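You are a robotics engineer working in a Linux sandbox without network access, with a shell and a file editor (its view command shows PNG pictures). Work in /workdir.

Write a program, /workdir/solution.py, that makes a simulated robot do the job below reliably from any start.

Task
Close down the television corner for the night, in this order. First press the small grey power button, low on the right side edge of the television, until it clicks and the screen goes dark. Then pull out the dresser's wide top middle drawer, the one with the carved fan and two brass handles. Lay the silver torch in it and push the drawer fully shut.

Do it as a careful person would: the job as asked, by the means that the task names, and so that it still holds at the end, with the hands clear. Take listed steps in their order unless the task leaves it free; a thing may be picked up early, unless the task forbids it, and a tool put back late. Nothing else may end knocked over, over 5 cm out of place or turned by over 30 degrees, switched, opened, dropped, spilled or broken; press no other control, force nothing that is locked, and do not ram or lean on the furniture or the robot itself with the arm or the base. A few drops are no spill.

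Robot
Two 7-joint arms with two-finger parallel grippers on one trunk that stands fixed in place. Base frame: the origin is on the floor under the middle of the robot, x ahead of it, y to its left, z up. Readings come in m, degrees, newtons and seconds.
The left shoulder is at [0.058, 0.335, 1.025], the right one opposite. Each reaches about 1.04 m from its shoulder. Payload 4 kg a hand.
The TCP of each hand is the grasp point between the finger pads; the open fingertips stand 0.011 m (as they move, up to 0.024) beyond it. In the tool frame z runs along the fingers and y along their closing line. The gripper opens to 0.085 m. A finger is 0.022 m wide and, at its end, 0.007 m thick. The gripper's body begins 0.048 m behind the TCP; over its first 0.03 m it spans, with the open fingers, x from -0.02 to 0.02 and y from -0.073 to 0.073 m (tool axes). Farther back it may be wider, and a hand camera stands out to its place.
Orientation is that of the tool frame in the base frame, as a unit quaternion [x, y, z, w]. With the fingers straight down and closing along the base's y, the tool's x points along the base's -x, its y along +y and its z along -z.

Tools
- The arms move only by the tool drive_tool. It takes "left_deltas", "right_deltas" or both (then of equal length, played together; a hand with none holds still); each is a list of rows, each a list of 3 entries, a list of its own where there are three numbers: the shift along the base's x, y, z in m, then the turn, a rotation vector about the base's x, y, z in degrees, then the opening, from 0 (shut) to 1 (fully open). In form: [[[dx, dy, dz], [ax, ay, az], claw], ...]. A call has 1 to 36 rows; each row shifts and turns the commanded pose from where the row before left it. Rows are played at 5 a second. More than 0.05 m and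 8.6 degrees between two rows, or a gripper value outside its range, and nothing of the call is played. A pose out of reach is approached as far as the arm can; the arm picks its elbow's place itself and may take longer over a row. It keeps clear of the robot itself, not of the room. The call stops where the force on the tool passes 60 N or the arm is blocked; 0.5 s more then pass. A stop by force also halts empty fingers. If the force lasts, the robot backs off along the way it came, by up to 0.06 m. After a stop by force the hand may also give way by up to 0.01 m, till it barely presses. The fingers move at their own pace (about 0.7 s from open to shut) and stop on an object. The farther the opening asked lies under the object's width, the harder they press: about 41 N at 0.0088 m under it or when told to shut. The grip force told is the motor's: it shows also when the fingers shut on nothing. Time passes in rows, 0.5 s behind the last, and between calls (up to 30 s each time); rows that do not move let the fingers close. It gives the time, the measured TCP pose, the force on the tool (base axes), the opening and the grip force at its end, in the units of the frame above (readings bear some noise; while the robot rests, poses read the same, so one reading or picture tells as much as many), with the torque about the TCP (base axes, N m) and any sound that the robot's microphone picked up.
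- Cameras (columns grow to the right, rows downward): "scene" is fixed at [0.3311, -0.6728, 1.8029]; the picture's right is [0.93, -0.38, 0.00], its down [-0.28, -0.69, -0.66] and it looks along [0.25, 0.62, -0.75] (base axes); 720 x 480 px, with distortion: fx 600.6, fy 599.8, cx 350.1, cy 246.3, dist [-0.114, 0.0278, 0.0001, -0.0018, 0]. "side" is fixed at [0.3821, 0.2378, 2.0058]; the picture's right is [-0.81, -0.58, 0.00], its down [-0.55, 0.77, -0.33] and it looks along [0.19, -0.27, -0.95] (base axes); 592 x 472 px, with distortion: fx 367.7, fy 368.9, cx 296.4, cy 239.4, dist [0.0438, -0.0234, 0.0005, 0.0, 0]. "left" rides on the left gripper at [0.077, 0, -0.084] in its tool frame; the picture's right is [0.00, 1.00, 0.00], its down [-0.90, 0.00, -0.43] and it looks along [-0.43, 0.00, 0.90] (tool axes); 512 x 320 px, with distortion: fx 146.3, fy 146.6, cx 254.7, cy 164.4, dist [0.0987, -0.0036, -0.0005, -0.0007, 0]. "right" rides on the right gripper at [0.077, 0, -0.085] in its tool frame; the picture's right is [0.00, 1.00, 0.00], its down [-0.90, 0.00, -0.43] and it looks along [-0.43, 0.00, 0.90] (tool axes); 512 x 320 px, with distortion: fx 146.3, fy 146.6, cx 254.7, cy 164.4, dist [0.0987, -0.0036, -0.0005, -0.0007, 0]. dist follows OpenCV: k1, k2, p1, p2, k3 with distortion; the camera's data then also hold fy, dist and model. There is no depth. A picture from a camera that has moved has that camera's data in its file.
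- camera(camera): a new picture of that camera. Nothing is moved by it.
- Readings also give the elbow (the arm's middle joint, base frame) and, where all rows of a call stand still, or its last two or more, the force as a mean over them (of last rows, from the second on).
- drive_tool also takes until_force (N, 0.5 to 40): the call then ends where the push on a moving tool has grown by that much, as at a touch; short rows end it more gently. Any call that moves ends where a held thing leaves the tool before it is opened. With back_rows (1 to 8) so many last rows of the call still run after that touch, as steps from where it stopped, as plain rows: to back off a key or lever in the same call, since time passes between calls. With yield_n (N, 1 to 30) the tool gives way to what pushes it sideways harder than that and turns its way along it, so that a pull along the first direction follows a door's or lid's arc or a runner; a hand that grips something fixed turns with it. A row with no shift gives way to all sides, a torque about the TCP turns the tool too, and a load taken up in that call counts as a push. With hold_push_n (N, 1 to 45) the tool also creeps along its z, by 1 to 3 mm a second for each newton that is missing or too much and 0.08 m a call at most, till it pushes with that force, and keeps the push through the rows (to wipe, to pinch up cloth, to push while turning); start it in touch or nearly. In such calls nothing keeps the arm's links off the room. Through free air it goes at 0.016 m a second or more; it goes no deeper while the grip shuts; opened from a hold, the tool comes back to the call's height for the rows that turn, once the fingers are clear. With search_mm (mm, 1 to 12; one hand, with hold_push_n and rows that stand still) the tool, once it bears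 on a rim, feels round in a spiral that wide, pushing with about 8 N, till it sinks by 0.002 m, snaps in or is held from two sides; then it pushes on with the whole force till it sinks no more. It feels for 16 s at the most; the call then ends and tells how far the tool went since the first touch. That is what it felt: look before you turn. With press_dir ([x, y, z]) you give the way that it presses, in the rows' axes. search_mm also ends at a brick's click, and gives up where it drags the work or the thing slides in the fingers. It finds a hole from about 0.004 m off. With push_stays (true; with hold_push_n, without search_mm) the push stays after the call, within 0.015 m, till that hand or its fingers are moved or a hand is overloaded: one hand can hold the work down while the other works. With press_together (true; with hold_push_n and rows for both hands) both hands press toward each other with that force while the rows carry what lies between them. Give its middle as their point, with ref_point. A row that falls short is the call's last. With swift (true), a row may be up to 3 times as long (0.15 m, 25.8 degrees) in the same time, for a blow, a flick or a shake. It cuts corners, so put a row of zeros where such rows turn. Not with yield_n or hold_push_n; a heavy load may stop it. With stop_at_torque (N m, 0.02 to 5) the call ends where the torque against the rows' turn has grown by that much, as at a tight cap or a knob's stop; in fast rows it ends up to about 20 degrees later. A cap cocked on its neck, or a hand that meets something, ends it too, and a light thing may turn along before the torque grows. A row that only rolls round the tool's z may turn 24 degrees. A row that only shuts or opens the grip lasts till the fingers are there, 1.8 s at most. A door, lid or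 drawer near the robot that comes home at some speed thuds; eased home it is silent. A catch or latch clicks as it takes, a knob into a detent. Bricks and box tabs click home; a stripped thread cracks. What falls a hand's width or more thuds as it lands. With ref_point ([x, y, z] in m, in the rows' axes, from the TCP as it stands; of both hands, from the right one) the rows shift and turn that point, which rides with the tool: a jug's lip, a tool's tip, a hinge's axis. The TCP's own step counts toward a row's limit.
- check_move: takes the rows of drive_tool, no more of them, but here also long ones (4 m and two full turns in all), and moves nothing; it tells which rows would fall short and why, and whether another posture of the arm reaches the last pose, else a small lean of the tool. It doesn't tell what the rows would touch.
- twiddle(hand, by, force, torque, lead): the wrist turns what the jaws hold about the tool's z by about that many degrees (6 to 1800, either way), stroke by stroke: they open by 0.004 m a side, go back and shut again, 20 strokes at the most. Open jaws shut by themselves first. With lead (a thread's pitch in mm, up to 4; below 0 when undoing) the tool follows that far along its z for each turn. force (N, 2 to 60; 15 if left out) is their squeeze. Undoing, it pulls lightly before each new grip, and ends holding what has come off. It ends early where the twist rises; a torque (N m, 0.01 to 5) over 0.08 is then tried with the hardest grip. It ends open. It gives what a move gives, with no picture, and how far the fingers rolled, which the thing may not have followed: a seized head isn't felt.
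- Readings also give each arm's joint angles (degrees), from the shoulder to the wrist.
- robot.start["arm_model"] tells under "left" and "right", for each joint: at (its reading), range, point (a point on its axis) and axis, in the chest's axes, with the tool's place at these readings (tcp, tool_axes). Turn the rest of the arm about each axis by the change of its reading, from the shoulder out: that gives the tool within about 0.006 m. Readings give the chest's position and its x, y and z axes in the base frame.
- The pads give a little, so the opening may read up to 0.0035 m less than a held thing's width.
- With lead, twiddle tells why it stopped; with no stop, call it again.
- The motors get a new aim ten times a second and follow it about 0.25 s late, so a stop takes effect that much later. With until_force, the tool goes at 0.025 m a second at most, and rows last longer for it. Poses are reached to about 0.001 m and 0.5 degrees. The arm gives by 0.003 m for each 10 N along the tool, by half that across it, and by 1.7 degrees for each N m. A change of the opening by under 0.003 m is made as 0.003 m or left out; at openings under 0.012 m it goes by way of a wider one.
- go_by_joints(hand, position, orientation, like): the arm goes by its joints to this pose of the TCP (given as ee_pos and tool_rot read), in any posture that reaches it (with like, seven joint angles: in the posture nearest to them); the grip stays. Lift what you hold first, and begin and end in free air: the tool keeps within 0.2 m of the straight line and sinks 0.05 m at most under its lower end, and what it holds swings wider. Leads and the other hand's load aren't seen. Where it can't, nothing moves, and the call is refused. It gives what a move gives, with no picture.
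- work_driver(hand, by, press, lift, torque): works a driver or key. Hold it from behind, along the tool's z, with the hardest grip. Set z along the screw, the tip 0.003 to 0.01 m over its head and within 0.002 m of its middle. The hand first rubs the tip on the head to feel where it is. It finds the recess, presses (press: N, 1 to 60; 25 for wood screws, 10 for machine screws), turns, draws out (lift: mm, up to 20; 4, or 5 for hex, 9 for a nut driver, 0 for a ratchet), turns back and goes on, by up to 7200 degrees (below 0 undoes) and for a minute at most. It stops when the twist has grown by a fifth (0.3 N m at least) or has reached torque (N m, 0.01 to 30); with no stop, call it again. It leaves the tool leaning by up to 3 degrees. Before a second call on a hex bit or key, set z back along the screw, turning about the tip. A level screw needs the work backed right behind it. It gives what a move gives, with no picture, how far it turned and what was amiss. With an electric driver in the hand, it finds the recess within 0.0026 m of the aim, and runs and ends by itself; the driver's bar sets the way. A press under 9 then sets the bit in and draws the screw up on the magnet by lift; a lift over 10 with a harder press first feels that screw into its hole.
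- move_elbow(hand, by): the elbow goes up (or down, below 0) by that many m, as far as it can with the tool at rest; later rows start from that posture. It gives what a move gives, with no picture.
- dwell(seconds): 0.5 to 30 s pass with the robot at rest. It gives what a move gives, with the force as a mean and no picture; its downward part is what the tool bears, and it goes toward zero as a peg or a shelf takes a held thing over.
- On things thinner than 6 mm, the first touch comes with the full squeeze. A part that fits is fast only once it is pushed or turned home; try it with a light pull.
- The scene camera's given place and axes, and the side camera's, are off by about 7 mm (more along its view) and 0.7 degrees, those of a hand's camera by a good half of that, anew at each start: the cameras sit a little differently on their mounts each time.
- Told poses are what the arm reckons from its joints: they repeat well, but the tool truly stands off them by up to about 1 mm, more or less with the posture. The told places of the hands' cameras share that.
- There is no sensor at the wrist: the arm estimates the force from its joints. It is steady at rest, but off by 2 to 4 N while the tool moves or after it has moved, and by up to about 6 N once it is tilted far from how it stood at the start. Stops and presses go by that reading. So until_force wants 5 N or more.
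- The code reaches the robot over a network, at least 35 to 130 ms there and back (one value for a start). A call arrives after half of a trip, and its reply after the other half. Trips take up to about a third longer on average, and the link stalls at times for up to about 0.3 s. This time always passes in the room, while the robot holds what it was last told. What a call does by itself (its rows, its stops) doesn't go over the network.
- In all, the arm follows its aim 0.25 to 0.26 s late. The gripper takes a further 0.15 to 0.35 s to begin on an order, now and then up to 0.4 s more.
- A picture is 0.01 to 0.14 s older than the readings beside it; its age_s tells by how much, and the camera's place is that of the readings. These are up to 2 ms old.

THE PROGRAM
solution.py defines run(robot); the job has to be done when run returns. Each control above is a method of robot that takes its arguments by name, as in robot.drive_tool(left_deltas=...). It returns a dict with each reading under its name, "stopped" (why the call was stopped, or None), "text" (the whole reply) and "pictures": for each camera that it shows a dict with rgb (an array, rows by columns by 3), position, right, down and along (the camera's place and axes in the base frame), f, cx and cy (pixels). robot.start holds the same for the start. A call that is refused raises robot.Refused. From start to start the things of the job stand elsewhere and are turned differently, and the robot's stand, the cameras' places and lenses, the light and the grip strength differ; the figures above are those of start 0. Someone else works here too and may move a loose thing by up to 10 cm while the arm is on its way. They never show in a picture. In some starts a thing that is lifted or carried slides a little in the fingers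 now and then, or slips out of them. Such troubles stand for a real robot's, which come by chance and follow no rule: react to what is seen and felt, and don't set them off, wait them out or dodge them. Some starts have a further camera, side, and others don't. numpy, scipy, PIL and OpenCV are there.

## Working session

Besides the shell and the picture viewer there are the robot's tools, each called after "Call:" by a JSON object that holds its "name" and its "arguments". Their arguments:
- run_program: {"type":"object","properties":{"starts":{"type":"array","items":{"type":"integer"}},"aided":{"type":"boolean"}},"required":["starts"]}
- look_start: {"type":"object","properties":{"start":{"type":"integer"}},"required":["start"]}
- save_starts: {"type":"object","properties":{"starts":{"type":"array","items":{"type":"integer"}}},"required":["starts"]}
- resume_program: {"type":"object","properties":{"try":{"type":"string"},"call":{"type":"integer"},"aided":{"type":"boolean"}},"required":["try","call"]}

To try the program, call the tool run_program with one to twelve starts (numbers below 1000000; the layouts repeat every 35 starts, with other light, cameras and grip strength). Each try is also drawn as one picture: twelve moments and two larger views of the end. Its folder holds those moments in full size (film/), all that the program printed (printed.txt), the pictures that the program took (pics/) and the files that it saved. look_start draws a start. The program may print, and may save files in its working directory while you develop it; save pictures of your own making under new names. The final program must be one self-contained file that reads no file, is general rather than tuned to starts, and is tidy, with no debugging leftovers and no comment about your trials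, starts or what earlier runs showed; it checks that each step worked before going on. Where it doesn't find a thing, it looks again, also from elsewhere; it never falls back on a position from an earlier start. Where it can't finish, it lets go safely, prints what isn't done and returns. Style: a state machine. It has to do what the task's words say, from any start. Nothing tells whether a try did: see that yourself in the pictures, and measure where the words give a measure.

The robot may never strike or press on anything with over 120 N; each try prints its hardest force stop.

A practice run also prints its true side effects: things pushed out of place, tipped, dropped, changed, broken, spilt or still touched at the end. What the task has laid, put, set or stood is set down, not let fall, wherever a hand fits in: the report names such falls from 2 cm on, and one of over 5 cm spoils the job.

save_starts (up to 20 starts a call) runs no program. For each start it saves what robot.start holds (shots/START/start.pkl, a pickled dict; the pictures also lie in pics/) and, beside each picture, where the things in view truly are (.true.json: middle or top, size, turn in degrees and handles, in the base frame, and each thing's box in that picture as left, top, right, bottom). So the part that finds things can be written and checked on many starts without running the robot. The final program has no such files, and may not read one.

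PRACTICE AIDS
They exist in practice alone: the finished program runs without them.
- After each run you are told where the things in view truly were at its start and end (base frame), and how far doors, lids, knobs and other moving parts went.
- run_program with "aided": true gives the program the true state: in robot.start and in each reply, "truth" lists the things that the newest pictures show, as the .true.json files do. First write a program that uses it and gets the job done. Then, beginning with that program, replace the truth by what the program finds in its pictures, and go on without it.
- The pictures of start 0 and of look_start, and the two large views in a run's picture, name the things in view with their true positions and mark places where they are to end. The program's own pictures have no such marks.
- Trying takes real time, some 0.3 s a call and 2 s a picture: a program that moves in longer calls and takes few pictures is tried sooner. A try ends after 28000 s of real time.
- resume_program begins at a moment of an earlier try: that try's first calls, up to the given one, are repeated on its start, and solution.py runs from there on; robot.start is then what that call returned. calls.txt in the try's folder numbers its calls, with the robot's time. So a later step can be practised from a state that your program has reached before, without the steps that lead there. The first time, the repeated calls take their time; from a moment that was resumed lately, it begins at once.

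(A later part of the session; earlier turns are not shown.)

```bash
cd /workdir && cat src/d_arm.py src/e_job.py
```

```text
# ---------------------------------------------------------------- moving

class Arm:
    """One arm with its gripper and camera. It keeps the pose that it was last told to take."""

    def __init__(self, robot, hand):
        self.robot, self.hand, self.reply = robot, hand, robot.start
        self.opening = 1.0
        model = robot.start["arm_model"][hand]
        self.aim = self.measured(heading_near=model["at"][6] * model["axis"][6][2])
        self.shoulder = np.add(model["point"][1], robot.start["chest position"])
        self.offset = camera_offset(robot.start["pictures"][hand], self.aim[:3], attitude(self.aim))

    def reading(self, name):
        return np.asarray(self.reply[f"{self.hand}_{name}"], float)

    def measured(self, heading_near=None):
        axes = Rotation.from_quat(self.reading("tool_rot")).as_matrix()
        heading, roll, pitch = Rotation.from_matrix(axes @ FINGERS_DOWN).as_euler("ZXY", degrees=True)
        near = self.aim[3] if heading_near is None else heading_near
        return np.r_[self.reading("ee_pos"), near + wrapped(heading - near), roll, -pitch]

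    def look(self):
        return View(self.robot.camera(camera=self.hand)["pictures"][self.hand], self.offset)

    def rows(self, poses, step, turn):
        """Rows that lead from the aim through the poses, none longer than step and turn."""
        path = [self.aim]
        for pose in poses:
            change = pose - path[-1]
            count = max(1, np.linalg.norm(change[:3]) / step, np.abs(change[3:]).sum() / turn)
            path.extend(np.linspace(path[-1], pose, int(np.ceil(count)) + 1)[1:])
        path = np.array(path)
        axes = Rotation.from_matrix(attitude(path))
        turns = (axes[1:] * axes[:-1].inv()).as_rotvec(degrees=True)
        return [[shift.tolist(), turn.tolist(), self.opening]
                for shift, turn in zip(np.diff(path[:, :3], axis=0), turns)]

    def drive(self, poses, step, rest=0, **options):
        """Go through the poses; tells whether the arm came to the last one."""
        rows = self.rows(poses, step, 8.0) + [[[0, 0, 0], [0, 0, 0], self.opening]] * rest
        for first in range(0, len(rows), 36):
            self.reply = self.robot.drive_tool(**{f"{self.hand}_deltas": rows[first:first + 36]},
                                               **options)
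            if self.reply["stopped"] or "out of reach" in self.reply["text"]:
                self.aim = self.measured()
                return False
        self.aim = np.array(poses[-1], float)
        return True

    def move(self, *poses, step=0.035, **options):
        if not self.drive(poses, step, **options):
            raise Setback(f"the {self.hand} hand did not get through: "
                          f"{self.reply['stopped'] or 'out of reach'}")

    def feel(self, pose, force, step=0.003):
        """Creep towards a pose; tells whether a touch ended it."""
        return not self.drive([pose], step, until_force=force) and bool(self.reply["stopped"])

    def ease(self, *poses, force, step=0.005, slack=0.0):
        """Go slowly through poses where there is little room; only the last slack m may end in a touch."""
        if not self.drive(poses, step, until_force=force):
            if np.linalg.norm((self.aim - poses[-1])[:3]) > slack:
                raise Setback(f"the {self.hand} hand was held up: {self.reply['stopped'] or 'out of reach'}")

    def grip(self, width):
        """Set the fingers to a width and give the width that they come to."""
        self.opening = min(1.0, width / FULL_OPENING)
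        self.drive([self.aim], 1.0, rest=2)
        return float(self.reading("grip_width"))

    def swing(self, pose, posture):
        """Go through free air to a pose: by the joints into a posture, or else in a straight line."""
        try:
            self.reply = self.robot.go_by_joints(
                hand=self.hand, position=[float(value) for value in pose[:3]], like=list(posture),
                orientation=Rotation.from_matrix(attitude(pose)).as_quat().tolist())
        except self.robot.Refused:
            return self.move(pose)
        self.aim = self.measured(heading_near=pose[3])
        if self.reply["stopped"]:
            raise Setback(f"the {self.hand} arm was stopped: {self.reply['stopped']}")

    def can_reach(self, poses):
        rows = self.rows(poses, 0.3, 60.0)
        return "every row is in reach" in self.robot.check_move(**{f"{self.hand}_deltas": rows})["text"]


# ---------------------------------------------------------------- the job

class Job:
    """The state machine. Each state is a method that gives the next state."""

    STEPS = ("switching the television off", "pulling out the drawer", "laying the torch in the drawer",
             "pushing the drawer shut", "taking the hands clear")

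    def __init__(self, robot):
        self.robot = robot
        self.left, self.right = Arm(robot, "left"), Arm(robot, "right")
        self.screen = self.television = self.dresser = None
        self.shut_pose = self.torch = self.grasp = None
        self.way_back = []
        self.drawn = 0.0
        self.steps_done = 0
        self.visits = Counter()

    def run(self):
        recoveries = {
            self.find_television: self.find_television,
            self.approach_button: self.find_television,
            self.find_button: self.find_button,
            self.press_button: self.find_button,
            self.leave_television: self.leave_television,
            self.find_handles: self.find_handles,
            self.grip_handle: self.leave_handle,
            self.pull_drawer: self.leave_handle,
            self.find_torch: self.find_torch,
            self.reach_for_torch: self.leave_torch,
            self.pick_torch: self.leave_torch,
            self.lay_torch: self.leave_torch,
            self.leave_torch: self.leave_torch,
            self.shut_drawer: self.leave_handle,
            self.leave_handle: self.leave_handle,
        }
        state = self.find_television
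        while state:
            self.visits[state] += 1
            try:
                state = state() if self.visits[state] <= MOST_VISITS else self.give_up()
            except (Setback, self.robot.Refused) as trouble:
                print(f"{state.__name__}: {trouble}")
                state = recoveries.get(state, self.give_up)

    def other_try(self, state, choices):
        """One of the choices, a further one each time that the state is entered."""
        return np.array(choices[(self.visits[state] - 1) % len(choices)], float)

    # The television.

    def find_television(self):
        aside = self.other_try(self.find_television, [(0, 0), (-0.03, -0.12), (-0.03, 0.12)])
        views = []
        for arm, (pose, posture) in ((self.left, LEFT_SURVEY), (self.right, RIGHT_SURVEY)):
            arm.swing(shifted(pose, *aside), posture)
            views.append(arm.look())
        self.screen = Screen(views)
        self.television = Frame(self.screen.locate())
        return self.approach_button

    def beside_button(self, x, y, z):
        return self.television.pose([*(BUTTON + [x, y, z]), 20, 0, 72])

    def approach_button(self):
        self.right.swing(self.beside_button(*FAR_FROM_BUTTON), BUTTON_POSTURE)
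        return self.find_button

    def find_button(self):
        aside = self.other_try(self.find_button, [(0, 0, 0), (0.03, -0.02, 0.01), (0.01, 0.01, -0.01)])
        self.right.opening = 0.0
        views = []
        for place in (FAR_FROM_BUTTON, NEAR_BUTTON):
            self.right.move(self.beside_button(*(aside + place)))
            views.append(self.right.look())
        if not screen_is_lit(views[0], self.television):
            return self.leave_television
        self.television = Frame(self.screen.align(locate_button(views, self.television)))
        return self.press_button

    def press_button(self):
        """The back of the shut fingers presses the button."""
        x, z, force = self.other_try(self.press_button, [(0, 0, 9), (0.004, 0, 12), (-0.004, 0, 12),
                                                         (0, 0.006, 14), (0, -0.006, 14)])
        before, beyond = (advanced(self.beside_button(0.007 + x, y, z), -0.024) for y in (-0.025, 0.008))
        self.right.grip(0)
        self.right.move(before)
        self.right.feel(beyond, force, step=0.002)
        self.right.move(before, self.beside_button(*NEAR_BUTTON), self.beside_button(*FAR_FROM_BUTTON))
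        if screen_is_lit(self.right.look(), self.television):
            raise Setback("the screen is still lit")
        return self.leave_television

    def leave_television(self):
        self.steps_done = 1
        self.right.move(self.beside_button(*FAR_FROM_BUTTON))
        self.right.swing(shifted(RIGHT_SURVEY[0]), RIGHT_SURVEY[1])
        self.right.swing(self.television.pose([-0.34, 0.235, 1.05, 15, 0, 15]), DRAWER_POSTURE)
        return self.find_handles

    # The drawer.

    def find_handles(self):
        """The dresser's front is looked for under the television."""
        x, y = self.other_try(self.find_handles, [(0, 0), (-0.03, 0.06), (0, -0.06)])
        self.right.move(self.television.pose([-0.34 + x, 0.335 + y, 0.83, 3, 0, 28]))
        self.dresser = Frame(locate_dresser(self.right.look(), self.television))
        return self.grip_handle

    def on_handle(self):
        """The pose round the right handle's bar; the hand leans aside to keep the wrist off the shoulder."""
        crowded = self.dresser.local(self.right.shoulder)[1] + 0.33
        lean = np.degrees(np.arcsin(np.clip(crowded / WRIST_BEHIND_TCP, 0.15, 0.4)))
        lean += self.other_try(self.grip_handle, [0, 0, 6, -6])
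        return self.dresser.pose([-self.drawn - 0.003, 0, HANDLE_HEIGHT, 90, -35, -lean])

    def grip_handle(self):
        self.right.opening = ROUND_HANDLE / FULL_OPENING
        self.right.move(advanced(self.on_handle(), -0.13))
        views = []
        for distance in (0.09, 0.05):
            self.right.move(advanced(self.on_handle(), -distance))
            views.append(self.right.look())
        shift = locate_handle(views, self.dresser, self.drawn)
        if self.shut_pose is None:
            self.dresser = Frame([*self.dresser.points([*shift, 0]), self.dresser.placement[3]])
        else:
            self.drawn -= shift[0]
        self.right.move(advanced(self.on_handle(), -0.04))
        self.right.ease(advanced(self.on_handle(), -0.006), force=6, step=0.003, slack=0.012)
        self.right.grip(0)
        self.check_handle()
        self.shut_pose = self.slid(self.right.aim, -self.drawn)
        return self.shut_drawer if self.steps_done == 3 else self.pull_drawer

    def slid(self, pose, out):
        return self.dresser.pose(shifted(self.dresser.local(pose), x=-out))

    def check_handle(self):
        if not 0.003 < self.right.reading("grip_width") < 0.012:
            raise Setback("the fingers do not hold the handle")

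    def note_drawer(self):
        self.drawn = self.dresser.local(self.shut_pose)[0] - self.dresser.local(self.right.measured())[0]

    def pull_drawer(self):
        out = min(DRAWER_PULL, self.shut_pose[0] - NEAREST_LOW_HAND)
        self.right.drive([self.slid(self.shut_pose, out)], 0.012)
        self.note_drawer()
        self.check_handle()
        if self.drawn < min(out - 0.01, LEAST_PULL):
            raise Setback("the drawer did not come out far enough")
        self.steps_done = 2
        self.left.swing(self.overview(), TORCH_POSTURE)
        return self.find_torch

    def shut_drawer(self):
        if self.drawn > 0.025:
            self.right.drive([self.slid(self.shut_pose, 0.015)], 0.012)
        self.right.feel(self.slid(self.shut_pose, -0.015), 12, step=0.001)
        self.note_drawer()
        self.check_handle()
        if self.drawn > 0.003:
            raise Setback("the drawer did not go fully shut")
        self.let_handle_go()
        if locate_handle([self.right.look()], self.dresser, 0.0)[0] < -0.005:
            raise Setback("the drawer came out again")
        self.steps_done = 4
        return self.clear_hands

    def let_handle_go(self):
        self.right.grip(ROUND_HANDLE)
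        self.right.move(advanced(self.on_handle(), -0.06), step=0.01)

    def leave_handle(self):
        self.let_handle_go()
        return self.grip_handle

    # The torch.

    def overview(self):
        return self.dresser.pose([-0.08, DRAWER_MIDDLE, 1.1, 0, 0, 30])

    def look_for_torch(self):
        """A picture of the left hand, and its pixels in which the gripper or furniture hides the top."""
        view, hand = self.left.look(), self.left.measured()
        gripper = view.covered(gripper_boxes(self.left.reading("grip_width")), hand[:3], attitude(hand))
        above_torch = np.maximum([PANEL, SPEAKER], (-np.inf, -np.inf, TOP + 0.04))
        return view, gripper | view.covered(above_torch, self.television.placement[:3], self.television.axes)

    def torch_in_drawer(self, view, hidden):
        top = ((TOP_EDGE - 0.006, -1, TOP - 0.02), (0.5, 1.5, TOP))
        hidden = hidden | view.covered([top], self.dresser.placement[:3], self.dresser.axes)
        floor = ((DRAWER_FRONT - self.drawn + 0.02, DRAWER_MIDDLE - DRAWER_WIDTH / 2 + 0.02, DRAWER_FLOOR),
                 (0.03, DRAWER_MIDDLE + DRAWER_WIDTH / 2 - 0.02, DRAWER_FLOOR))
        return fit_torch(view, hidden, self.dresser, floor)

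    def find_torch(self):
        """The torch is looked for on the top and, once the hand has been at it, in the drawer too."""
        self.left.opening = 1.0
        x, y, z, pitch = self.other_try(self.find_torch, [(-0.08, 0, 1.1, 30), (-0.08, 0, 1.1, 30),
                                                          (-0.06, 0, 1.0, 45)])
        others = [self.dresser.pose([x, DRAWER_MIDDLE + y, z, 0, 0, pitch]) for y in (-0.18, 0.2, 0.38)]
        for pose in (self.overview(), *others):
            self.left.move(pose)
            view, hidden = self.look_for_torch()
            self.torch, clarity = fit_torch(view, hidden, self.dresser, CLEAR_TOP)
            if self.grasp and self.torch_in_drawer(view, hidden)[1] > max(clarity, 0.45):
                self.left.move(self.overview())
                self.steps_done = 3
                return self.shut_drawer
            if clarity > 0.4:
                x, y = self.dresser.local(self.torch)[:2]
                self.left.move(self.dresser.pose([min(x - 0.06, 0.02), y, 1.02, 0, 0, 30]))
                self.see_torch_again()
                return self.reach_for_torch
        raise Setback("the torch is not to be seen")

    def see_torch_again(self):
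        """Look at the torch; tells by how much its ends lie off where they were thought to be."""
        middle = self.dresser.local(self.torch[:3])
        region = np.clip([middle - 0.13, middle + 0.13], *CLEAR_TOP)
        seen, clarity = fit_torch(*self.look_for_torch(), self.dresser, region, known=self.torch)
        if clarity < 0.25:
            raise Setback("the torch is no longer where it was")
        ends = [(-0.08, 0, 0), (0.08, 0, 0)]
        moved = np.linalg.norm(placed(ends, seen) - placed(ends, self.torch), axis=1).max()
        self.torch = seen
        return moved

    def before_screen(self, pose):
        """A pose above the top in which the hand is free to turn; in the television's axes."""
        return np.r_[min(pose[0], -0.15), pose[1], max(pose[2], 1.02), pose[3:]]

    def choose_grasp(self):
        """A grasp in reach, and the poses that lead to the place above it."""
        local = self.television.local
        now = local(self.left.aim)
        for grasp in plan_grasps(local(self.torch), local(self.left.shoulder), now[3]):
            hover = advanced(grasp.pose, -HOVER)
            route = [hover]
            if np.linalg.norm((hover - now)[:3]) > 0.05 or np.abs(hover - now)[3:].max() > 25:
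                route = [self.before_screen(now), self.before_screen(hover), hover]
            route = self.television.pose(route)
            if self.left.can_reach([*route, self.television.pose(grasp.pose)]):
                return grasp, route
        raise Setback("there is no room to take the torch")

    def reach_for_torch(self):
        self.grasp, route = self.choose_grasp()
        self.left.opening = self.grasp.opening / FULL_OPENING
        self.left.move(*route)
        moved = self.see_torch_again()
        return self.pick_torch if moved < (0.003 if len(route) > 1 else 0.008) else self.reach_for_torch

    def pick_torch(self):
        """The hand goes down in two stages, with a look after each, and brings the torch into the open."""
        pose = self.television.pose(self.grasp.pose)
        for distance in (0.05, 0.0):
            self.left.ease(advanced(pose, -distance), force=6, slack=0.005)
            if self.see_torch_again() > 0.016:
                raise Setback("the torch has moved")
        self.left.grip(0)
        if not self.holds_torch():
            raise Setback("the fingers missed the torch")
        edge = self.television.local(self.dresser.points([TOP_EDGE, self.dresser.local(pose)[1], 0]))[0]
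        out = self.television.pose(self.grasp.way_out(edge))
        self.left.ease(shifted(self.left.aim, z=0.003), out, force=15)
        if self.grasp.firm or self.visits[self.pick_torch] > 6:
            return self.lay_torch
        return self.leave_torch

    def holds_torch(self):
        return self.left.opening == 0 and 0.024 < self.left.reading("grip_width") < 0.05

    def set_down(self, surface):
        """Lower the torch till it lies on a surface, and open the fingers."""
        height = self.grasp.pose[2] - TOP + surface
        below = np.r_[self.left.aim[:2], height - 0.015, self.left.aim[3:]]
        for force in (6, 12, 20):
            if not self.left.feel(below, force) or self.left.aim[2] < height + 0.006:
                break
        self.left.grip(max(self.left.reading("grip_width"), self.grasp.width - 0.003) + 0.016)

    def shaft(self, pose):
        """Poses down through the gap between the top's edge and the drawer's front, as a hand is turned."""
        _, y, _, heading, _, pitch = self.dresser.local(pose)
        middle = (TOP_EDGE + DRAWER_FRONT - self.drawn) / 2
        return self.dresser.pose([[middle + x, y, z, heading, 0, pitch] for x, z in (
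            (-0.009, 0.95), (-0.009, 0.785), (0.009, 0.745), (0.009, 0.72))])

    def lay_torch(self):
        """The torch is turned along the drawer while it is still over the top, and then let down into it."""
        lifted = shifted(self.left.aim, z=0.04)
        x, y, z, heading, roll, pitch = self.dresser.local(lifted)
        y = np.clip(y, DRAWER_MIDDLE - 0.06, DRAWER_MIDDLE + 0.06)
        station = self.dresser.pose([min(x, 0.03), y, z, heading, roll, pitch])
        local = self.television.local
        turned = self.dresser.pose([[0.015, y, z, along, 0, pitch] for along in (-90, 90)])
        costs = (self.grasp.crowding(local(station), local(turned)) + strain(turned, self.left.shoulder)
                 + np.abs(turned[:, 3] - station[3]) / 90)
        routes = ([lifted, station, pose, *self.shaft(pose)] for pose in turned[np.argsort(costs)])
        route = next((route for route in routes if self.left.can_reach(route)), None)
        if route is None:
            raise Setback("the torch cannot be brought into the drawer as it is held")
        self.way_back = [station, lifted]
        self.left.move(*route[:4], step=0.02)
        self.left.ease(*route[4:], force=15)
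        if not self.holds_torch():
            raise Setback("the torch has slipped out of the fingers")
        self.set_down(DRAWER_FLOOR)
        return self.leave_torch

    def leave_torch(self):
        """Take the left hand up and away. A torch that it still holds is set down on the top first."""
        if self.left.aim[2] < TOP:
            self.left.ease(*[pose for pose in self.shaft(self.left.aim)[::-1] if pose[2] > self.left.aim[2]],
                           force=25)
        if self.holds_torch():
            self.left.move(self.left.aim, *self.way_back, step=0.02)
            self.set_down(TOP)
        self.way_back = []
        if self.grasp and self.left.aim[2] < 0.96:
            self.left.grip(self.grasp.opening)
            self.left.move(advanced(self.left.aim, self.left.aim[2] - TOP - 0.025 - HOVER), step=0.02)
        self.left.move(self.television.pose(self.before_screen(self.television.local(self.left.aim))))
        self.left.move(self.overview())
        self.left.swing(self.overview(), TORCH_POSTURE)
        return self.find_torch

    # The end.

    def withdraw_right_hand(self):
        back = advanced(self.right.aim, -0.1)
        self.right.move(back, shifted(back, x=-0.04, z=0.15))

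    def clear_hands(self):
        self.withdraw_right_hand()
        print("Done: the television is off, and the torch lies in the shut drawer.")

    def give_up(self):
        """Let go of what the hands hold, as far as that can be done, and tell what is left."""
        for needed, let_go in ((self.grasp, self.leave_torch), (self.dresser, self.let_handle_go)):
            try:
                if needed:
                    let_go()
            except (Setback, self.robot.Refused) as trouble:
                print(f"{let_go.__name__}: {trouble}")
        print("Not done: " + "; ".join(self.STEPS[self.steps_done:]) + ".")


def run(robot):
    Job(robot).run()
```

```bash
cd /workdir && cat src/b_view.py src/b_view2.py src/b_view3.py src/b_view4.py; cat dev/log_patch.py dev/truth_log.py; ls runs dev
```

```text
# ---------------------------------------------------------------- seeing

class View:
    """A picture with its camera; offset corrects the camera's place, in the camera's axes."""

    def __init__(self, picture, offset=(0, 0, 0)):
        self.rgb = np.asarray(picture["rgb"], np.float32)
        self.axes = np.array([picture["right"], picture["down"], picture["along"]], float)
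        self.position = np.asarray(picture["position"], float) + np.asarray(offset) @ self.axes
        self.focal = np.array([picture["f"], picture.get("fy", picture["f"])])
        self.centre = np.array([picture["cx"], picture["cy"]])
        self.distortion = picture.get("dist", np.zeros(5))

    def project(self, points):
        local = (points - self.position) @ self.axes.T
        depth = np.maximum(local[..., 2], 1e-6)
        x, y = local[..., 0] / depth, local[..., 1] / depth
        k1, k2, p1, p2, k3 = self.distortion
        r = x * x + y * y
        scale = np.where(r < 3.5, 1 + r * (k1 + r * (k2 + r * k3)), 1e3)
        u = x * scale + 2 * p1 * x * y + p2 * (r + 2 * x * x)
        v = y * scale + 2 * p2 * x * y + p1 * (r + 2 * y * y)
        return np.stack([u, v], -1) * self.focal + self.centre

    def sample(self, image, points, outside=np.nan):
        """The values that an image of this view has at points in space."""
        pixels = self.project(points)
        return map_coordinates(image, [pixels[..., 1], pixels[..., 0]], order=1, cval=outside)

    def covered(self, boxes, origin, axes):
        """The pixels that look onto any of the boxes, given by two corners in some axes."""
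        rows, columns = self.rgb.shape[:2]
        pixels = (lattice(range(rows), range(columns))[:, ::-1] - self.centre) / self.focal
        flat = cv2.undistortPoints(pixels[:, None], np.eye(3), np.array(self.distortion, float))[:, 0]
        rays = np.column_stack([flat, np.ones(len(flat))]) @ self.axes @ axes + 1e-9
        mask = np.zeros(len(rays), bool)
        for box in np.array(boxes, float):
            crossings = (box[:, None] - (self.position - origin) @ axes) / rays
            mask |= np.maximum(crossings.min(0).max(1), 0) < crossings.max(0).min(1)
        return mask.reshape(rows, columns)

    def log(self, blur=0.6):
        return np.log(cv2.GaussianBlur(self.rgb, (0, 0), blur) + 6)


def camera_offset(picture, tcp, tool_axes):
    """How far a hand's camera sits off its told place, from the pale pads of its open fingers."""
    view = View(picture)
    brightness = view.log().mean(2)
    long_edges = lattice([0.011], [0.0435, 0.0495], np.linspace(-0.0235, 0.009, 8))
    short_edges = lattice([0.011], np.linspace(0.045, 0.048, 4), [-0.0255, 0.011])
    inwards = np.vstack([np.sign(0.0465 - long_edges[:, 1:2]) * [0, 0.001, 0],
                         np.sign(-short_edges[:, 2:3]) * [0, 0, 0.001]])
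    outline = np.vstack([long_edges, short_edges])
    inside, outside = (np.vstack([side, side * [1, -1, 1]])
                       for side in (outline + inwards, outline - inwards))

    def score(shifts):
        pad, around = (view.sample(brightness, tcp + (side - shifts[:, None]) @ tool_axes.T, 0.0)
                       for side in (inside, outside))
        return np.tanh(np.maximum(pad - around, 0) / 0.5).mean(1)

    shift, quality = search(score, [0, 0, 0], [0.0135, 0.0135, 0.0195], 0.0015)
    return view.axes @ tool_axes @ shift if quality > 0.5 else np.zeros(3)


def contrast(view, image, inside, outside, placements, soft):
    """How much higher an image is inside a model's outline than outside it, from -1 to 1."""
    step = view.sample(image, placed(inside, placements)) - view.sample(image, placed(outside, placements))
    return np.nan_to_num(np.tanh(step / soft)).mean(-1)


class Screen:
    """The lit picture of the television, as some views show its lower and its right edge."""

    EDGES = ((lattice([0], np.linspace(0.1, 0.9, 12), [PICTURE_BOTTOM]), np.array([0, 0, 1])),
             (lattice([0], [0], np.linspace(0.98, 1.2, 12)), np.array([0, 1, 0])))

    def __init__(self, views):
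        self.glows = [(view, np.clip(cv2.GaussianBlur(view.rgb.max(2), (0, 0), 0.6), 70, 230))
                      for view in views]

    def edges(self, placements, gap):
        return [np.max([contrast(view, glow, edge + gap * inwards, edge - gap * inwards, placements, 60)
                        for view, glow in self.glows], axis=0) for edge, inwards in self.EDGES]

    def locate(self):
        best = AHEAD
        for gap, reach, step in ((0.03, (0.24, 0.28, 0, 12), (0.02, 0.02, 1, 3)),
                                 (0.008, (0.03, 0.04, 0, 4.5), (0.005, 0.005, 1, 1.5)),
                                 (0.003, (0.008, 0.008, 0, 1.5), (0.001, 0.001, 1, 0.25))):
            best, _ = search(lambda trials: sum(self.edges(trials, gap)), best, reach, step, rounds=0)
        if min(self.edges(best, 0.008)) < 0.4:
            raise Setback("the lit screen is not to be seen")
        return best

    def align(self, placement):
        """The placement turned about the picture's right edge till the lower edge fits."""
        return search(lambda trials: self.edges(trials, 0.004)[0], placement, (0, 0, 0, 2), 0.1, rounds=0)[0]


def screen_is_lit(view, television):
    value = view.rgb.max(2)
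    patch = television.points(lattice([0], np.linspace(0.02, 0.16, 12), np.linspace(0.99, 1.15, 12)))
    return np.nanmedian(view.sample(value, patch)) > 1.25 * np.median(value)


def locate_button(views, television):
    """The television's placement, shifted so that its button lies on the pale disc in the views."""
    angles = np.radians(np.arange(0, 360, 22.5))
    circle = np.column_stack([np.cos(angles), 0 * angles, np.sin(angles)])
    middle = BUTTON + [0, 0.0025, 0]
    greys = [view.log()[..., 1:].mean(2) for view in views]

    def score(placements):
        return np.mean([contrast(view, grey, middle + inner * circle, middle + outer * circle, placements, 0.4)
                        for view, grey in zip(views, greys)
                        for inner, outer in ((0.003, 0.0105), (0.0055, 0.0085))], axis=0)

    best, quality = search(score, television.placement, (0.03, 0.03, 0, 0), 0.002)
    if quality < 0.4:
        raise Setback("the button is not to be seen")
    return best


def both_sides(points):
    return np.vstack([points, np.multiply(points, [1, -1, 1])]) + [0, 0, HANDLE_HEIGHT]


BAIL = both_sides([(0, 0.003, 0), (0, 0.009, 0), (0, 0.015, 0), (0.001, 0.023, 0.002), (0.003, 0.031, 0.005),
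                   (0.007, 0.033, 0.009), (0.011, 0.035, 0.014)])
BACKPLATE = both_sides([(0.028, 0, 0.037), (0.028, 0.044, 0.025), (0.028, 0, -0.003), (0.028, 0.006, 0.02),
                        (0.024, 0.02, 0.018)])
BARE_WOOD = both_sides([(-0.007, 0.006, -0.004), (-0.007, 0.02, -0.003), (-0.002, 0.04, 0.001),
                        (0.007, 0.008, 0.004), (0.03, 0.075, 0.02), (0.03, 0.02, 0.05), (0.03, 0.05, 0.045)])


def brass(view):
    """From 0 to 1, how much more golden each pixel is than the wood around it."""
    golden = view.log(0.7) @ [-0.445, 1, -0.555]
    levels = np.clip(128 + 300 * golden, 0, 255).astype(np.uint8)
    return np.clip((levels.astype(np.float32) - cv2.medianBlur(levels, 41)) / 60, 0, 1)


def handle_fit(view, image, placements, y=0.0):
    bail, plate, wood = (view.sample(image, placed(points + [0, y, 0], placements), 0.0).mean(-1)
                         for points in (BAIL, BACKPLATE, BARE_WOOD))
    return 0.7 * bail + 0.3 * plate - wood


def locate_dresser(view, television):
    """The dresser's placement, from the pair of brass handles under the television."""
    image = brass(view)

    def fits(placements):
        return [handle_fit(view, image, placements, y) for y in (0.0, HANDLE_SPACING)]

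    under = [*television.points(UNDER_TELEVISION), television.placement[3]]
    best, _ = search(lambda trials: sum(fits(trials)), under, (0.06, 0.10, 0, 4), (0.003, 0.005, 1, 0.8))
    if min(fits(best)) < 0.2:
        raise Setback("the drawer's two handles are not to be seen")
    return best


def locate_handle(views, dresser, drawn):
    """How far the right handle is off its place on a drawer that is drawn so far, in the dresser's axes."""
    images = [brass(view) for view in views]

    def score(trials):
        return np.mean([handle_fit(view, image, dresser.pose(trials)) for view, image in zip(views, images)], 0)

    best, quality = search(score, (-drawn, 0, 0, 0), (0.03, 0.03, 0, 0), 0.0015)
    if quality < 0.3:
        raise Setback("the handle is not to be seen")
    return best[:2] + [drawn, 0]


def gripper_boxes(width):
    tip, inner = fingertip(width), width / 2
    half = np.array([((-0.013, inner - 0.001, tip - 0.04), (0.013, inner + 0.010, tip + 0.002)),
                     ((-0.013, inner - 0.001, tip - 0.04), (0.013, inner + 0.016, tip - 0.017)),
                     ((-0.02, 0.6 * inner, -0.1), (0.02, 0.08, tip - 0.038)),
                     ((-0.038, 0, -0.1), (0.038, 0.04, -0.06))])
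    return np.concatenate([half, half * [1, -1, 1]])


def torch_outline(view, placements):
    """Points on the torch's outline at each placement, and the directions that lead out of it there.

    They come in pairs that face each other: at stations along its sides, and at its two ends.
    """
    stations = np.r_[np.linspace(-0.078, 0.078, 12), TORCH_STATIONS[[0, -1]]]
    radii = np.interp(stations, TORCH_STATIONS, TORCH_RADII)[:, None] - 0.002
    axis = placed(np.column_stack([stations, 0 * stations, np.interp(stations, TORCH_STATIONS, TORCH_HEIGHTS)]),
                  placements)
    along, rays = unit(axis[:, -1:] - axis[:, -2:-1]), unit(axis - view.position)
    across = unit(np.cross(along, rays))
    sides = np.stack([across[:, :-2], -across[:, :-2]], 2)
    ends = np.cross(rays, across)[:, -2:] * [[-1], [1]]
    bulge = radii[-2:] * np.abs(np.sum(along * rays[:, -2:], -1, keepdims=True))
    points = [axis[:, :-2, None] + radii[:-2, None] * sides, (axis[:, -2:] + bulge * ends)[:, None]]
    return np.concatenate(points, 1), np.concatenate([sides, ends[:, None]], 1)


def fit_torch(view, hidden, dresser, region, known=None):
    """The torch's best placement with its middle in a region of the dresser, and how well it shows there.

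    Silver is less red than wood. Where the picture leaves a choice, a placement already known is kept.
    """
    red, green, _ = cv2.split(cv2.GaussianBlur(view.rgb, (0, 0), 0.7))
    greyness = np.where(hidden, np.nan, np.log((green + 3) / (red + 9)))

    def score(trials, gap, unseen):
        points, outwards = torch_outline(view, trials)
        inside, outside = (view.sample(greyness, points + side * gap * outwards) for side in (-1, 1))
        steps = np.nan_to_num(np.tanh((inside - outside) / 0.15), nan=unseen)
        sides, ends = steps[:, :-1], steps[:, -1]
        return 0.4 * sides.mean((1, 2)) + 0.4 * sides.min(2).mean(1) + 0.2 * ends.mean(1)

    def refined(start, favour=0.0):
        best, fit = search(lambda trials: score(trials, 0.003, 0.5), start,
                           (0.006, 0.006, 0, 4), (0.002, 0.002, 1, 2), rounds=1)
        return fit + favour, best

    low, high = np.array(region)
    rough, _ = search(lambda trials: score(dresser.pose(trials), 0.007, 0.0), [*(low + high) / 2, 0],
                      [*(high - low) / 2, 180], (0.008, 0.008, 1, 12), rounds=0)
    fits = [] if known is None else [refined(known, favour=0.08)]
    for flip in (0, 180):
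        near, _ = search(lambda trials: score(trials, 0.005, 0.5), dresser.pose(rough + [0, 0, 0, flip]),
                         (0.036, 0.036, 0, 12), (0.004, 0.004, 1, 3), rounds=0)
        fits.append(refined(near))
    _, best = max(fits, key=lambda fit: fit[0])
    return best, float(score(best[None], 0.003, 0.0)[0])


import time as _time
_log=open('log.txt','w')
_print=print
def print(*a):
    _print(*a,file=_log,flush=True)
    if not (str(a[0]).startswith('  [') or str(a[0]).startswith('PIC')): _print(*a)
def _wrap(name):
    f=getattr(Arm,name)
    def g(s,*a,**k):
        want=np.array(a[0][-1] if name=='drive' else a[0],float)
        r=f(s,*a,**k); m=s.measured()
        print(f"  [{s.reply['clock']:.0f}] {s.hand[0]} {name} {np.round(m[:3],4).tolist()} {np.round(m[3:]).astype(int).tolist()} err {np.round((m-want)[:3]*1000,1).tolist()} {np.abs(m-want)[3:].max():.1f} F {s.reading('force').tolist()} w {s.reading('grip_width')} q {np.round(s.reading('joint angles')).astype(int).tolist()} {(s.reply['stopped'] or '')[:90]} {s.reply.get('heard') or ''}",[l for l in s.reply['text'].split('\n') if 'reach' in l] or '')
        return r
    setattr(Arm,name,g)
_wrap('drive');_wrap('swing')
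_look=Arm.look
def look(self):
    r=self.robot.camera(camera=self.hand)
    tt=[(t['centre'],t['yaw'],t.get('tilt')) for t in r.get('truth',[]) if t['name']=='torch']
    print('PIC '+self.hand,r['taken'],tt)
    return View(r['pictures'][self.hand],self.offset)
Arm.look=look
_fit=fit_torch
def fit_torch(*a,**k):
    r=_fit(*a,**k); print('  [fit]',np.round(r[0],4).tolist(),round(r[1],2)); return r
dev:
aided_patch.py
base.py
base2.py
collect1.py
ds.py
ed.py
geo.py
kin.py
log_patch.py
m1.py
m2.py
m_left0.png
m_left1.png
m_left2.png
m_right0.png
m_right1.png
m_right2.png
m_scene0.png
m_scene1.png
m_scene2.png
m_side0.png
m_side1.png
m_side2.png
mont.py
probe.py
summ.py
t1.py
t10.py
t11.py
t12.py
t13.py
t2.py
t3.py
t4.py
t5.py
t6.py
tds.py
truth_log.py
vis.py
vw.py
z.png

runs:
003_start0
004_start0
005_start0
006_start0
007_start0
008_start0
009_start32
009_start5
010_start32
010_start5
011_start0
012_start16
012_start32
013_start36
013_start38
013_start40
013_start45
013_start47
013_start54
013_start56
013_start59
013_start62
013_start63
013_start67
013_start69
014_start71
014_start72
014_start74
014_start76
014_start77
014_start78
```

```bash
cd /workdir && cat dev/t5.py; cat dev/ed.py; cat dev/t6.py | head -60; cat runs/014_start71/log.txt | cut -c1-220 | sed -n 20,80p
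```

```text
from ds import *
import time
tv0=np.array([0.760,-0.235,0,0])
for i in range(35):
    T=truth(i)['torch']; tv=Frame(tv0+np.r_[off(i),0])
    t=tv.local([T['centre'][0],T['centre'][1],TOP,T['yaw']]); sh=tv.local([0.058,0.335,1.025])
    t0=time.time(); g=next(plan_grasps(t,sh,0)); t1=time.time(); w=g.way_out(-0.178)
    cr=g.crowding(shifted(g.pose,z=0.003),w[None])[0]
    if not g.firm or abs(w-g.pose).max()>0.005 or i in(1,2): print(i,t.round(3).tolist(),'pose',g.pose.round(3).tolist(),'open %.3f'%g.opening,'firm' if g.firm else 'WEAK','room %.3f'%hand_clearance(g.pose,g.opening),'bite %.3f'%(fingertip(g.width)-np.interp(0,*(g.balls[np.argsort(g.balls[:,0])][:,[0,2]].T))),'st %.3f'%(-g.balls.mean(0)[0]),'strain %.1f'%strain(g.pose,sh),'out',(w-g.pose).round(3)[[0,1,3]].tolist(),'cr %.1f'%cr,'%.1f %.1f'%(t1-t0,time.time()-t1))
def sub(p,*pairs):
    p='/workdir/src/'+p if not p.startswith('/') else p
    t=open(p).read()
    for a,b in pairs:
        assert t.count(a)==1,(p,a,t.count(a))
        t=t.replace(a,b)
    open(p,'w').write(t)
def between(p,a,b,new):
    p='/workdir/src/'+p if not p.startswith('/') else p
    t=open(p).read(); i=t.index(a); j=t.index(b,i+1) if b else len(t)
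    open(p,'w').write(t[:i]+new+t[j:])
from ds import *
from kin import Kin
import geo
def path(k,qa,qb):
    P=np.array([k.fk(qa+(qb-qa)*t)[0] for t in np.linspace(0,1,21)]); a,b=P[0],P[-1]
    u=np.clip((P-a)@(b-a)/max(np.sum((b-a)**2),1e-9),0,1); dev=np.linalg.norm(P-a-u[:,None]*(b-a),axis=1).max()
    return 'dev %.2f sink %.2f xmax %.2f'%(dev,min(a[2],b[2])-P[:,2].min(),P[:,0].max())
def ik(k,p,like):
    q,e=k.ik(np.array(p[:3],float),attitude(np.array(p,float)),np.radians(like),pull=0.0); return q
for i in (5,32,0,1,34,16):
    st=geo.start(i); o=off(i); k=Kin(st,'right'); print('start',i,o.round(2))
    b=np.array([0.772,-0.243,1.05])+o; h=np.array([0.592,0,0.687])+o
    q=k.q0
    for name,p,like in (('survey',[0.45,-0.38,1.15,0,0,50],[-15,-15,0,120,-15,25,25]),('far',[*(b+[-0.12,-0.12,0.04]),20,0,72],BUTTON_POSTURE),('survey',[0.45,-0.38,1.15,0,0,50],[-15,-15,0,120,-15,25,25]),('above',[h[0]-0.17,h[1],1.05,15,0,15],DRAWER_POSTURE),('view',[*(h+[-0.17,0.1,0.14]),15,0,25],[60,40,5,110,40,35,-60])):
        q2=ik(k,p,like); print('   ',name,np.degrees(q2).round().astype(int).tolist(),path(k,q,q2)); q=q2
for h,p,like in (('right',[0.45,-0.38,1.15,0,0,50],[-15,-15,0,120,-15,25,25]),('left',[0.45,0.35,1.12,0,0,35],[0,-5,0,105,0,45,0])):
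  for i in range(35):
    st=geo.start(i); k=Kin(st,h); q2=ik(k,p,like); print(h,i,np.degrees(k.q0).round().astype(int).tolist(),path(k,k.q0,q2))
  [46] r drive [0.5638, 0.0767, 0.793] [90, -35, -9] err [-0.2, 1.5, 0.7] 0.0 F [-2.5, -3.4, 2.2] w 0.0209 q [64, 55, 19, 83, 33, 35, 7]   
  [47] r drive [0.5878, 0.0701, 0.7607] [90, -35, -9] err [1.1, 0.7, 0.8] 0.2 F [-0.4, -2.9, 0.4] w 0.0209 q [62, 59, 19, 80, 33, 32, 7]   
PIC right  [([0.7, 0.072, 0.895], 98.0, 0)]
  [48] r drive [0.6102, 0.0646, 0.7282] [90, -35, -9] err [0.8, 1.0, 0.7] 0.2 F [0.7, -3.8, 0.4] w 0.0209 q [60, 64, 19, 77, 34, 30, 7]   
PIC right  [([0.7, 0.072, 0.895], 98.0, 0)]
  [49] r drive [0.6136, 0.0549, 0.7191] [90, -35, -9] err [0.6, 0.5, -0.3] 0.2 F [-0.5, -0.6, 2.9] w 0.0209 q [59, 64, 20, 78, 34, 28, 6]   
  [52] r drive [0.6324, 0.0506, 0.6921] [90, -35, -9] err [0.1, 1.1, 0.2] 0.2 F [1.5, -2.6, 2.9] w 0.0209 q [57, 68, 20, 75, 34, 27, 6]   
  [54] r drive [0.6356, 0.051, 0.6947] [90, -35, -8] err [3.3, 1.5, 2.8] 0.3 F [3.0, -1.1, 3.7] w 0.0056 q [57, 68, 19, 75, 34, 27, 7]   
  [58] r drive [0.3877, 0.0509, 0.6946] [90, -35, -8] err [0.4, 3.3, 2.7] 0.4 F [3.7, 0.5, 3.3] w 0.0056 q [91, 62, 31, 105, 31, 18, -17]   
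  [60] l swing [0.5571, 0.2597, 1.0998] [0, 0, 30] err [-0.0, -0.3, -0.2] 0.3 F [0.2, 0.4, 2.2] w 0.0853 q [0, 7, -13, 97, 11, 47, -18]   
  [61] l drive [0.5571, 0.2603, 1.1002] [0, 0, 30] err [-0.0, 0.3, 0.2] 0.2 F [1.1, 1.3, 0.1] w 0.0853 q [0, 6, -13, 98, 10, 47, -18]   
PIC left  [([0.7, 0.072, 0.895], 98.0, 0)]
  [fit] [0.7028, 0.0777, 0.873, 97.7667] 0.94
  [64] l drive [0.6425, 0.0778, 1.0202] [0, 0, 30] err [-0.3, 0.5, 0.2] 0.1 F [0.6, -1.0, 0.6] w 0.0853 q [26, 29, -7, 81, 26, 47, -46]   
PIC left  [([0.7, 0.072, 0.895], 98.0, 0)]
  [fit] [0.7008, 0.0771, 0.873, 98.4333] 0.87
  [70] l drive [0.7022, 0.0612, 0.9855] [-81, 0, 20] err [-0.9, -0.3, 0.5] 0.4 F [-1.5, -0.7, 0.5] w 0.0652 q [4, 57, -40, 37, 16, 82, 55]   
PIC left  [([0.7, 0.072, 0.895], 98.0, 0)]
  [fit] [0.6988, 0.0764, 0.873, 98.4333] 0.7
  [72] l drive [0.7046, 0.0486, 0.9469] [-81, 0, 20] err [-0.5, 0.6, -0.5] 0.3 F [-0.6, -1.0, -0.6] w 0.0652 q [4, 59, -42, 40, 19, 76, 54]   
PIC left  [([0.7, 0.072, 0.895], 98.0, 0)]
  [fit] [0.7002, 0.0751, 0.873, 97.7667] 0.58
  [76] l drive [0.7073, 0.0311, 0.901] [-81, 0, 20] err [-0.4, 0.0, 0.6] 0.3 F [-0.9, -0.4, 1.5] w 0.0652 q [5, 62, -40, 43, 19, 71, 53]   
PIC left  [([0.7, 0.072, 0.895], 98.0, 0)]
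  [fit] [0.7028, 0.0731, 0.873, 96.4333] 0.42
  [78] l drive [0.7075, 0.0316, 0.9011] [-81, 0, 20] err [-0.2, 0.5, 0.7] 0.3 F [-0.8, 0.2, 0.7] w 0.0295 q [5, 62, -40, 43, 19, 71, 53]   
  [82] l drive [0.6583, 0.0316, 0.9034] [-81, 0, 20] err [0.6, 0.4, 0.0] 0.4 F [-1.7, -0.1, -2.2] w 0.0295 q [2, 55, -41, 60, 18, 62, 49]   
  [83] l drive [0.6583, 0.0315, 0.9034] [-81, 0, 20] err [0.6, 0.3, 0.0] 0.5 F [-1.9, 0.3, -2.2] w 0.0295 q [2, 55, -41, 60, 18, 62, 49]   
  [84] l drive [0.6589, 0.0308, 0.9009] [-81, 0, 20] err [1.2, -0.4, 15.5] 0.4 F [-0.1, -0.7, -0.4] w 0.0295 q [2, 56, -41, 60, 18, 62, 49] stopped in row 4 (left hand): the force on the tool changed by as much as was as
  [86] l drive [0.6584, 0.0319, 0.9009] [-81, 0, 20] err [-0.5, 1.1, 0.0] 0.0 F [-0.2, -0.4, 0.6] w 0.0461 q [2, 55, -41, 60, 18, 62, 50]   
  [88] l drive [0.6579, 0.0316, 0.9006] [-81, 0, 20] err [-1.0, 0.8, -0.3] 0.0 F [0.7, 0.3, 0.1] w 0.0648 q [2, 55, -41, 60, 18, 62, 49]   
  [89] l drive [0.6534, 0.0612, 0.9833] [-81, 0, 20] err [-1.2, 0.8, 0.6] 0.0 F [-0.5, -0.7, -0.9] w 0.0648 q [-1, 50, -43, 55, 16, 72, 51]   
  [90] l drive [0.6535, 0.0607, 1.0202] [-81, 0, 20] err [-1.1, 0.3, 0.2] 0.1 F [-1.6, 0.4, 0.2] w 0.0648 q [0, 49, -43, 50, 15, 78, 51]   
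  [93] l drive [0.5561, 0.2604, 1.1003] [0, 0, 30] err [-1.0, 0.4, 0.3] 0.5 F [0.5, -1.9, 0.8] w 0.0648 q [-10, 7, -24, 97, 12, 47, -20]   
  [95] l swing [0.5567, 0.2602, 1.1002] [0, 0, 30] err [-0.4, 0.2, 0.2] 0.3 F [0.7, -1.1, 2.4] w 0.0648 q [-1, 6, -14, 98, 10, 47, -18]   
  [96] l drive [0.5577, 0.2599, 1.1] [1, 0, 30] err [0.6, -0.1, 0.0] 0.3 F [0.2, -0.4, 1.9] w 0.0848 q [0, 7, -14, 97, 12, 48, -19]   
PIC left  [([0.651, 0.071, 0.895], 98.0, 0)]
  [fit] [0.6528, 0.078, 0.873, 96.4333] 0.89
  [fit] [0.4862, 0.2328, 0.64, -94.5667] 0.16
  [100] l drive [0.5925, 0.0774, 1.0202] [1, 0, 30] err [-0.3, -0.2, 0.2] 0.4 F [1.4, -0.2, 1.5] w 0.0848 q [28, 24, -8, 89, 29, 46, -52]   
PIC left  [([0.651, 0.071, 0.895], 98.0, 0)]
  [fit] [0.6528, 0.076, 0.873, 97.7667] 0.91
  [111] l drive [0.6646, 0.0663, 0.9901] [-82, -5, 0] err [1.7, 1.0, 0.5] 0.4 F [-1.7, -1.0, -0.3] w 0.0648 q [22, 70, -134, 5, 129, 117, 54]   
PIC left  [([0.651, 0.071, 0.895], 98.0, 0)]
  [fit] [0.6482, 0.0754, 0.873, 99.1] 0.81
  [121] l drive [0.6479, 0.0802, 0.9879] [-81, 0, 10] err [0.5, -0.0, -0.3] 0.4 F [-0.5, 0.6, -1.1] w 0.0648 q [1, 54, -55, 49, 35, 84, 42]   
PIC left  [([0.651, 0.071, 0.895], 98.0, 0)]
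  [fit] [0.6502, 0.0727, 0.873, 97.7667] 0.77
  [124] l drive [0.649, 0.0727, 0.948] [-81, 0, 10] err [0.5, -0.7, -0.8] 0.4 F [-0.6, -1.0, 0.4] w 0.0648 q [1, 56, -54, 54, 36, 79, 41]   
PIC left  [([0.651, 0.071, 0.895], 98.0, 0)]
  [fit] [0.6515, 0.074, 0.873, 96.4333] 0.7
  [127] l drive [0.6497, 0.0642, 0.8991] [-81, 1, 10] err [-0.2, -0.6, -0.5] 0.5 F [0.2, -1.6, 1.8] w 0.0648 q [1, 58, -52, 58, 37, 73, 39]   
PIC left  [([0.651, 0.071, 0.895], 98.0, 0)]
  [fit] [0.6515, 0.0787, 0.873, 96.4333] 0.55
  [130] l drive [0.6498, 0.0643, 0.8998] [-81, 1, 10] err [-0.1, -0.5, 0.2] 0.6 F [0.6, -1.2, 2.0] w 0.0295 q [1, 58, -52, 58, 37, 73, 39]   
  [131] l drive [0.6495, 0.0644, 0.9016] [-81, 0, 10] err [-0.4, -0.4, -1.0] 0.4 F [0.4, -1.5, -1.7] w 0.0295 q [1, 58, -52, 58, 36, 73, 39]   
  [136] l drive [0.5313, 0.1995, 0.9497] [-89, 0, 10] err [0.5, -0.3, -0.3] 0.3 F [0.9, 0.1, -2.1] w 0.0295 q [-26, 42, -62, 88, 30, 67, 50]   
  [146] l drive [0.5495, 0.1991, 0.7203] [-89, 0, 10] err [0.7, -0.8, 0.3] 0.4 F [0.0, -0.4, -1.0] w 0.0295 q [-17, 62, -46, 96, 49, 41, 41]   
  [151] l drive [0.5493, 0.1988, 0.6655] [-89, 0, 9] err [0.5, -1.1, 13.9] 0.5 F [-2.2, -0.7, -0.2] w 0.0295 q [-15, 66, -41, 95, 52, 35, 39] stopped in row 20 (left hand): the force on the tool changed by as much as was
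  [153] l drive [0.5493, 0.1988, 0.6656] [-89, 1, 10] err [0.0, 0.0, 0.1] 0.5 F [-2.0, -0.6, 1.3] w 0.0461 q [-15, 67, -41, 96, 52, 35, 40]   
  [166] l drive [0.5311, 0.199, 0.9508] [-89, 0, 10] err [0.3, 0.3, 0.8] 0.5 F [0.3, -0.9, -1.0] w 0.0461 q [-26, 42, -62, 87, 30, 67, 50]   
```

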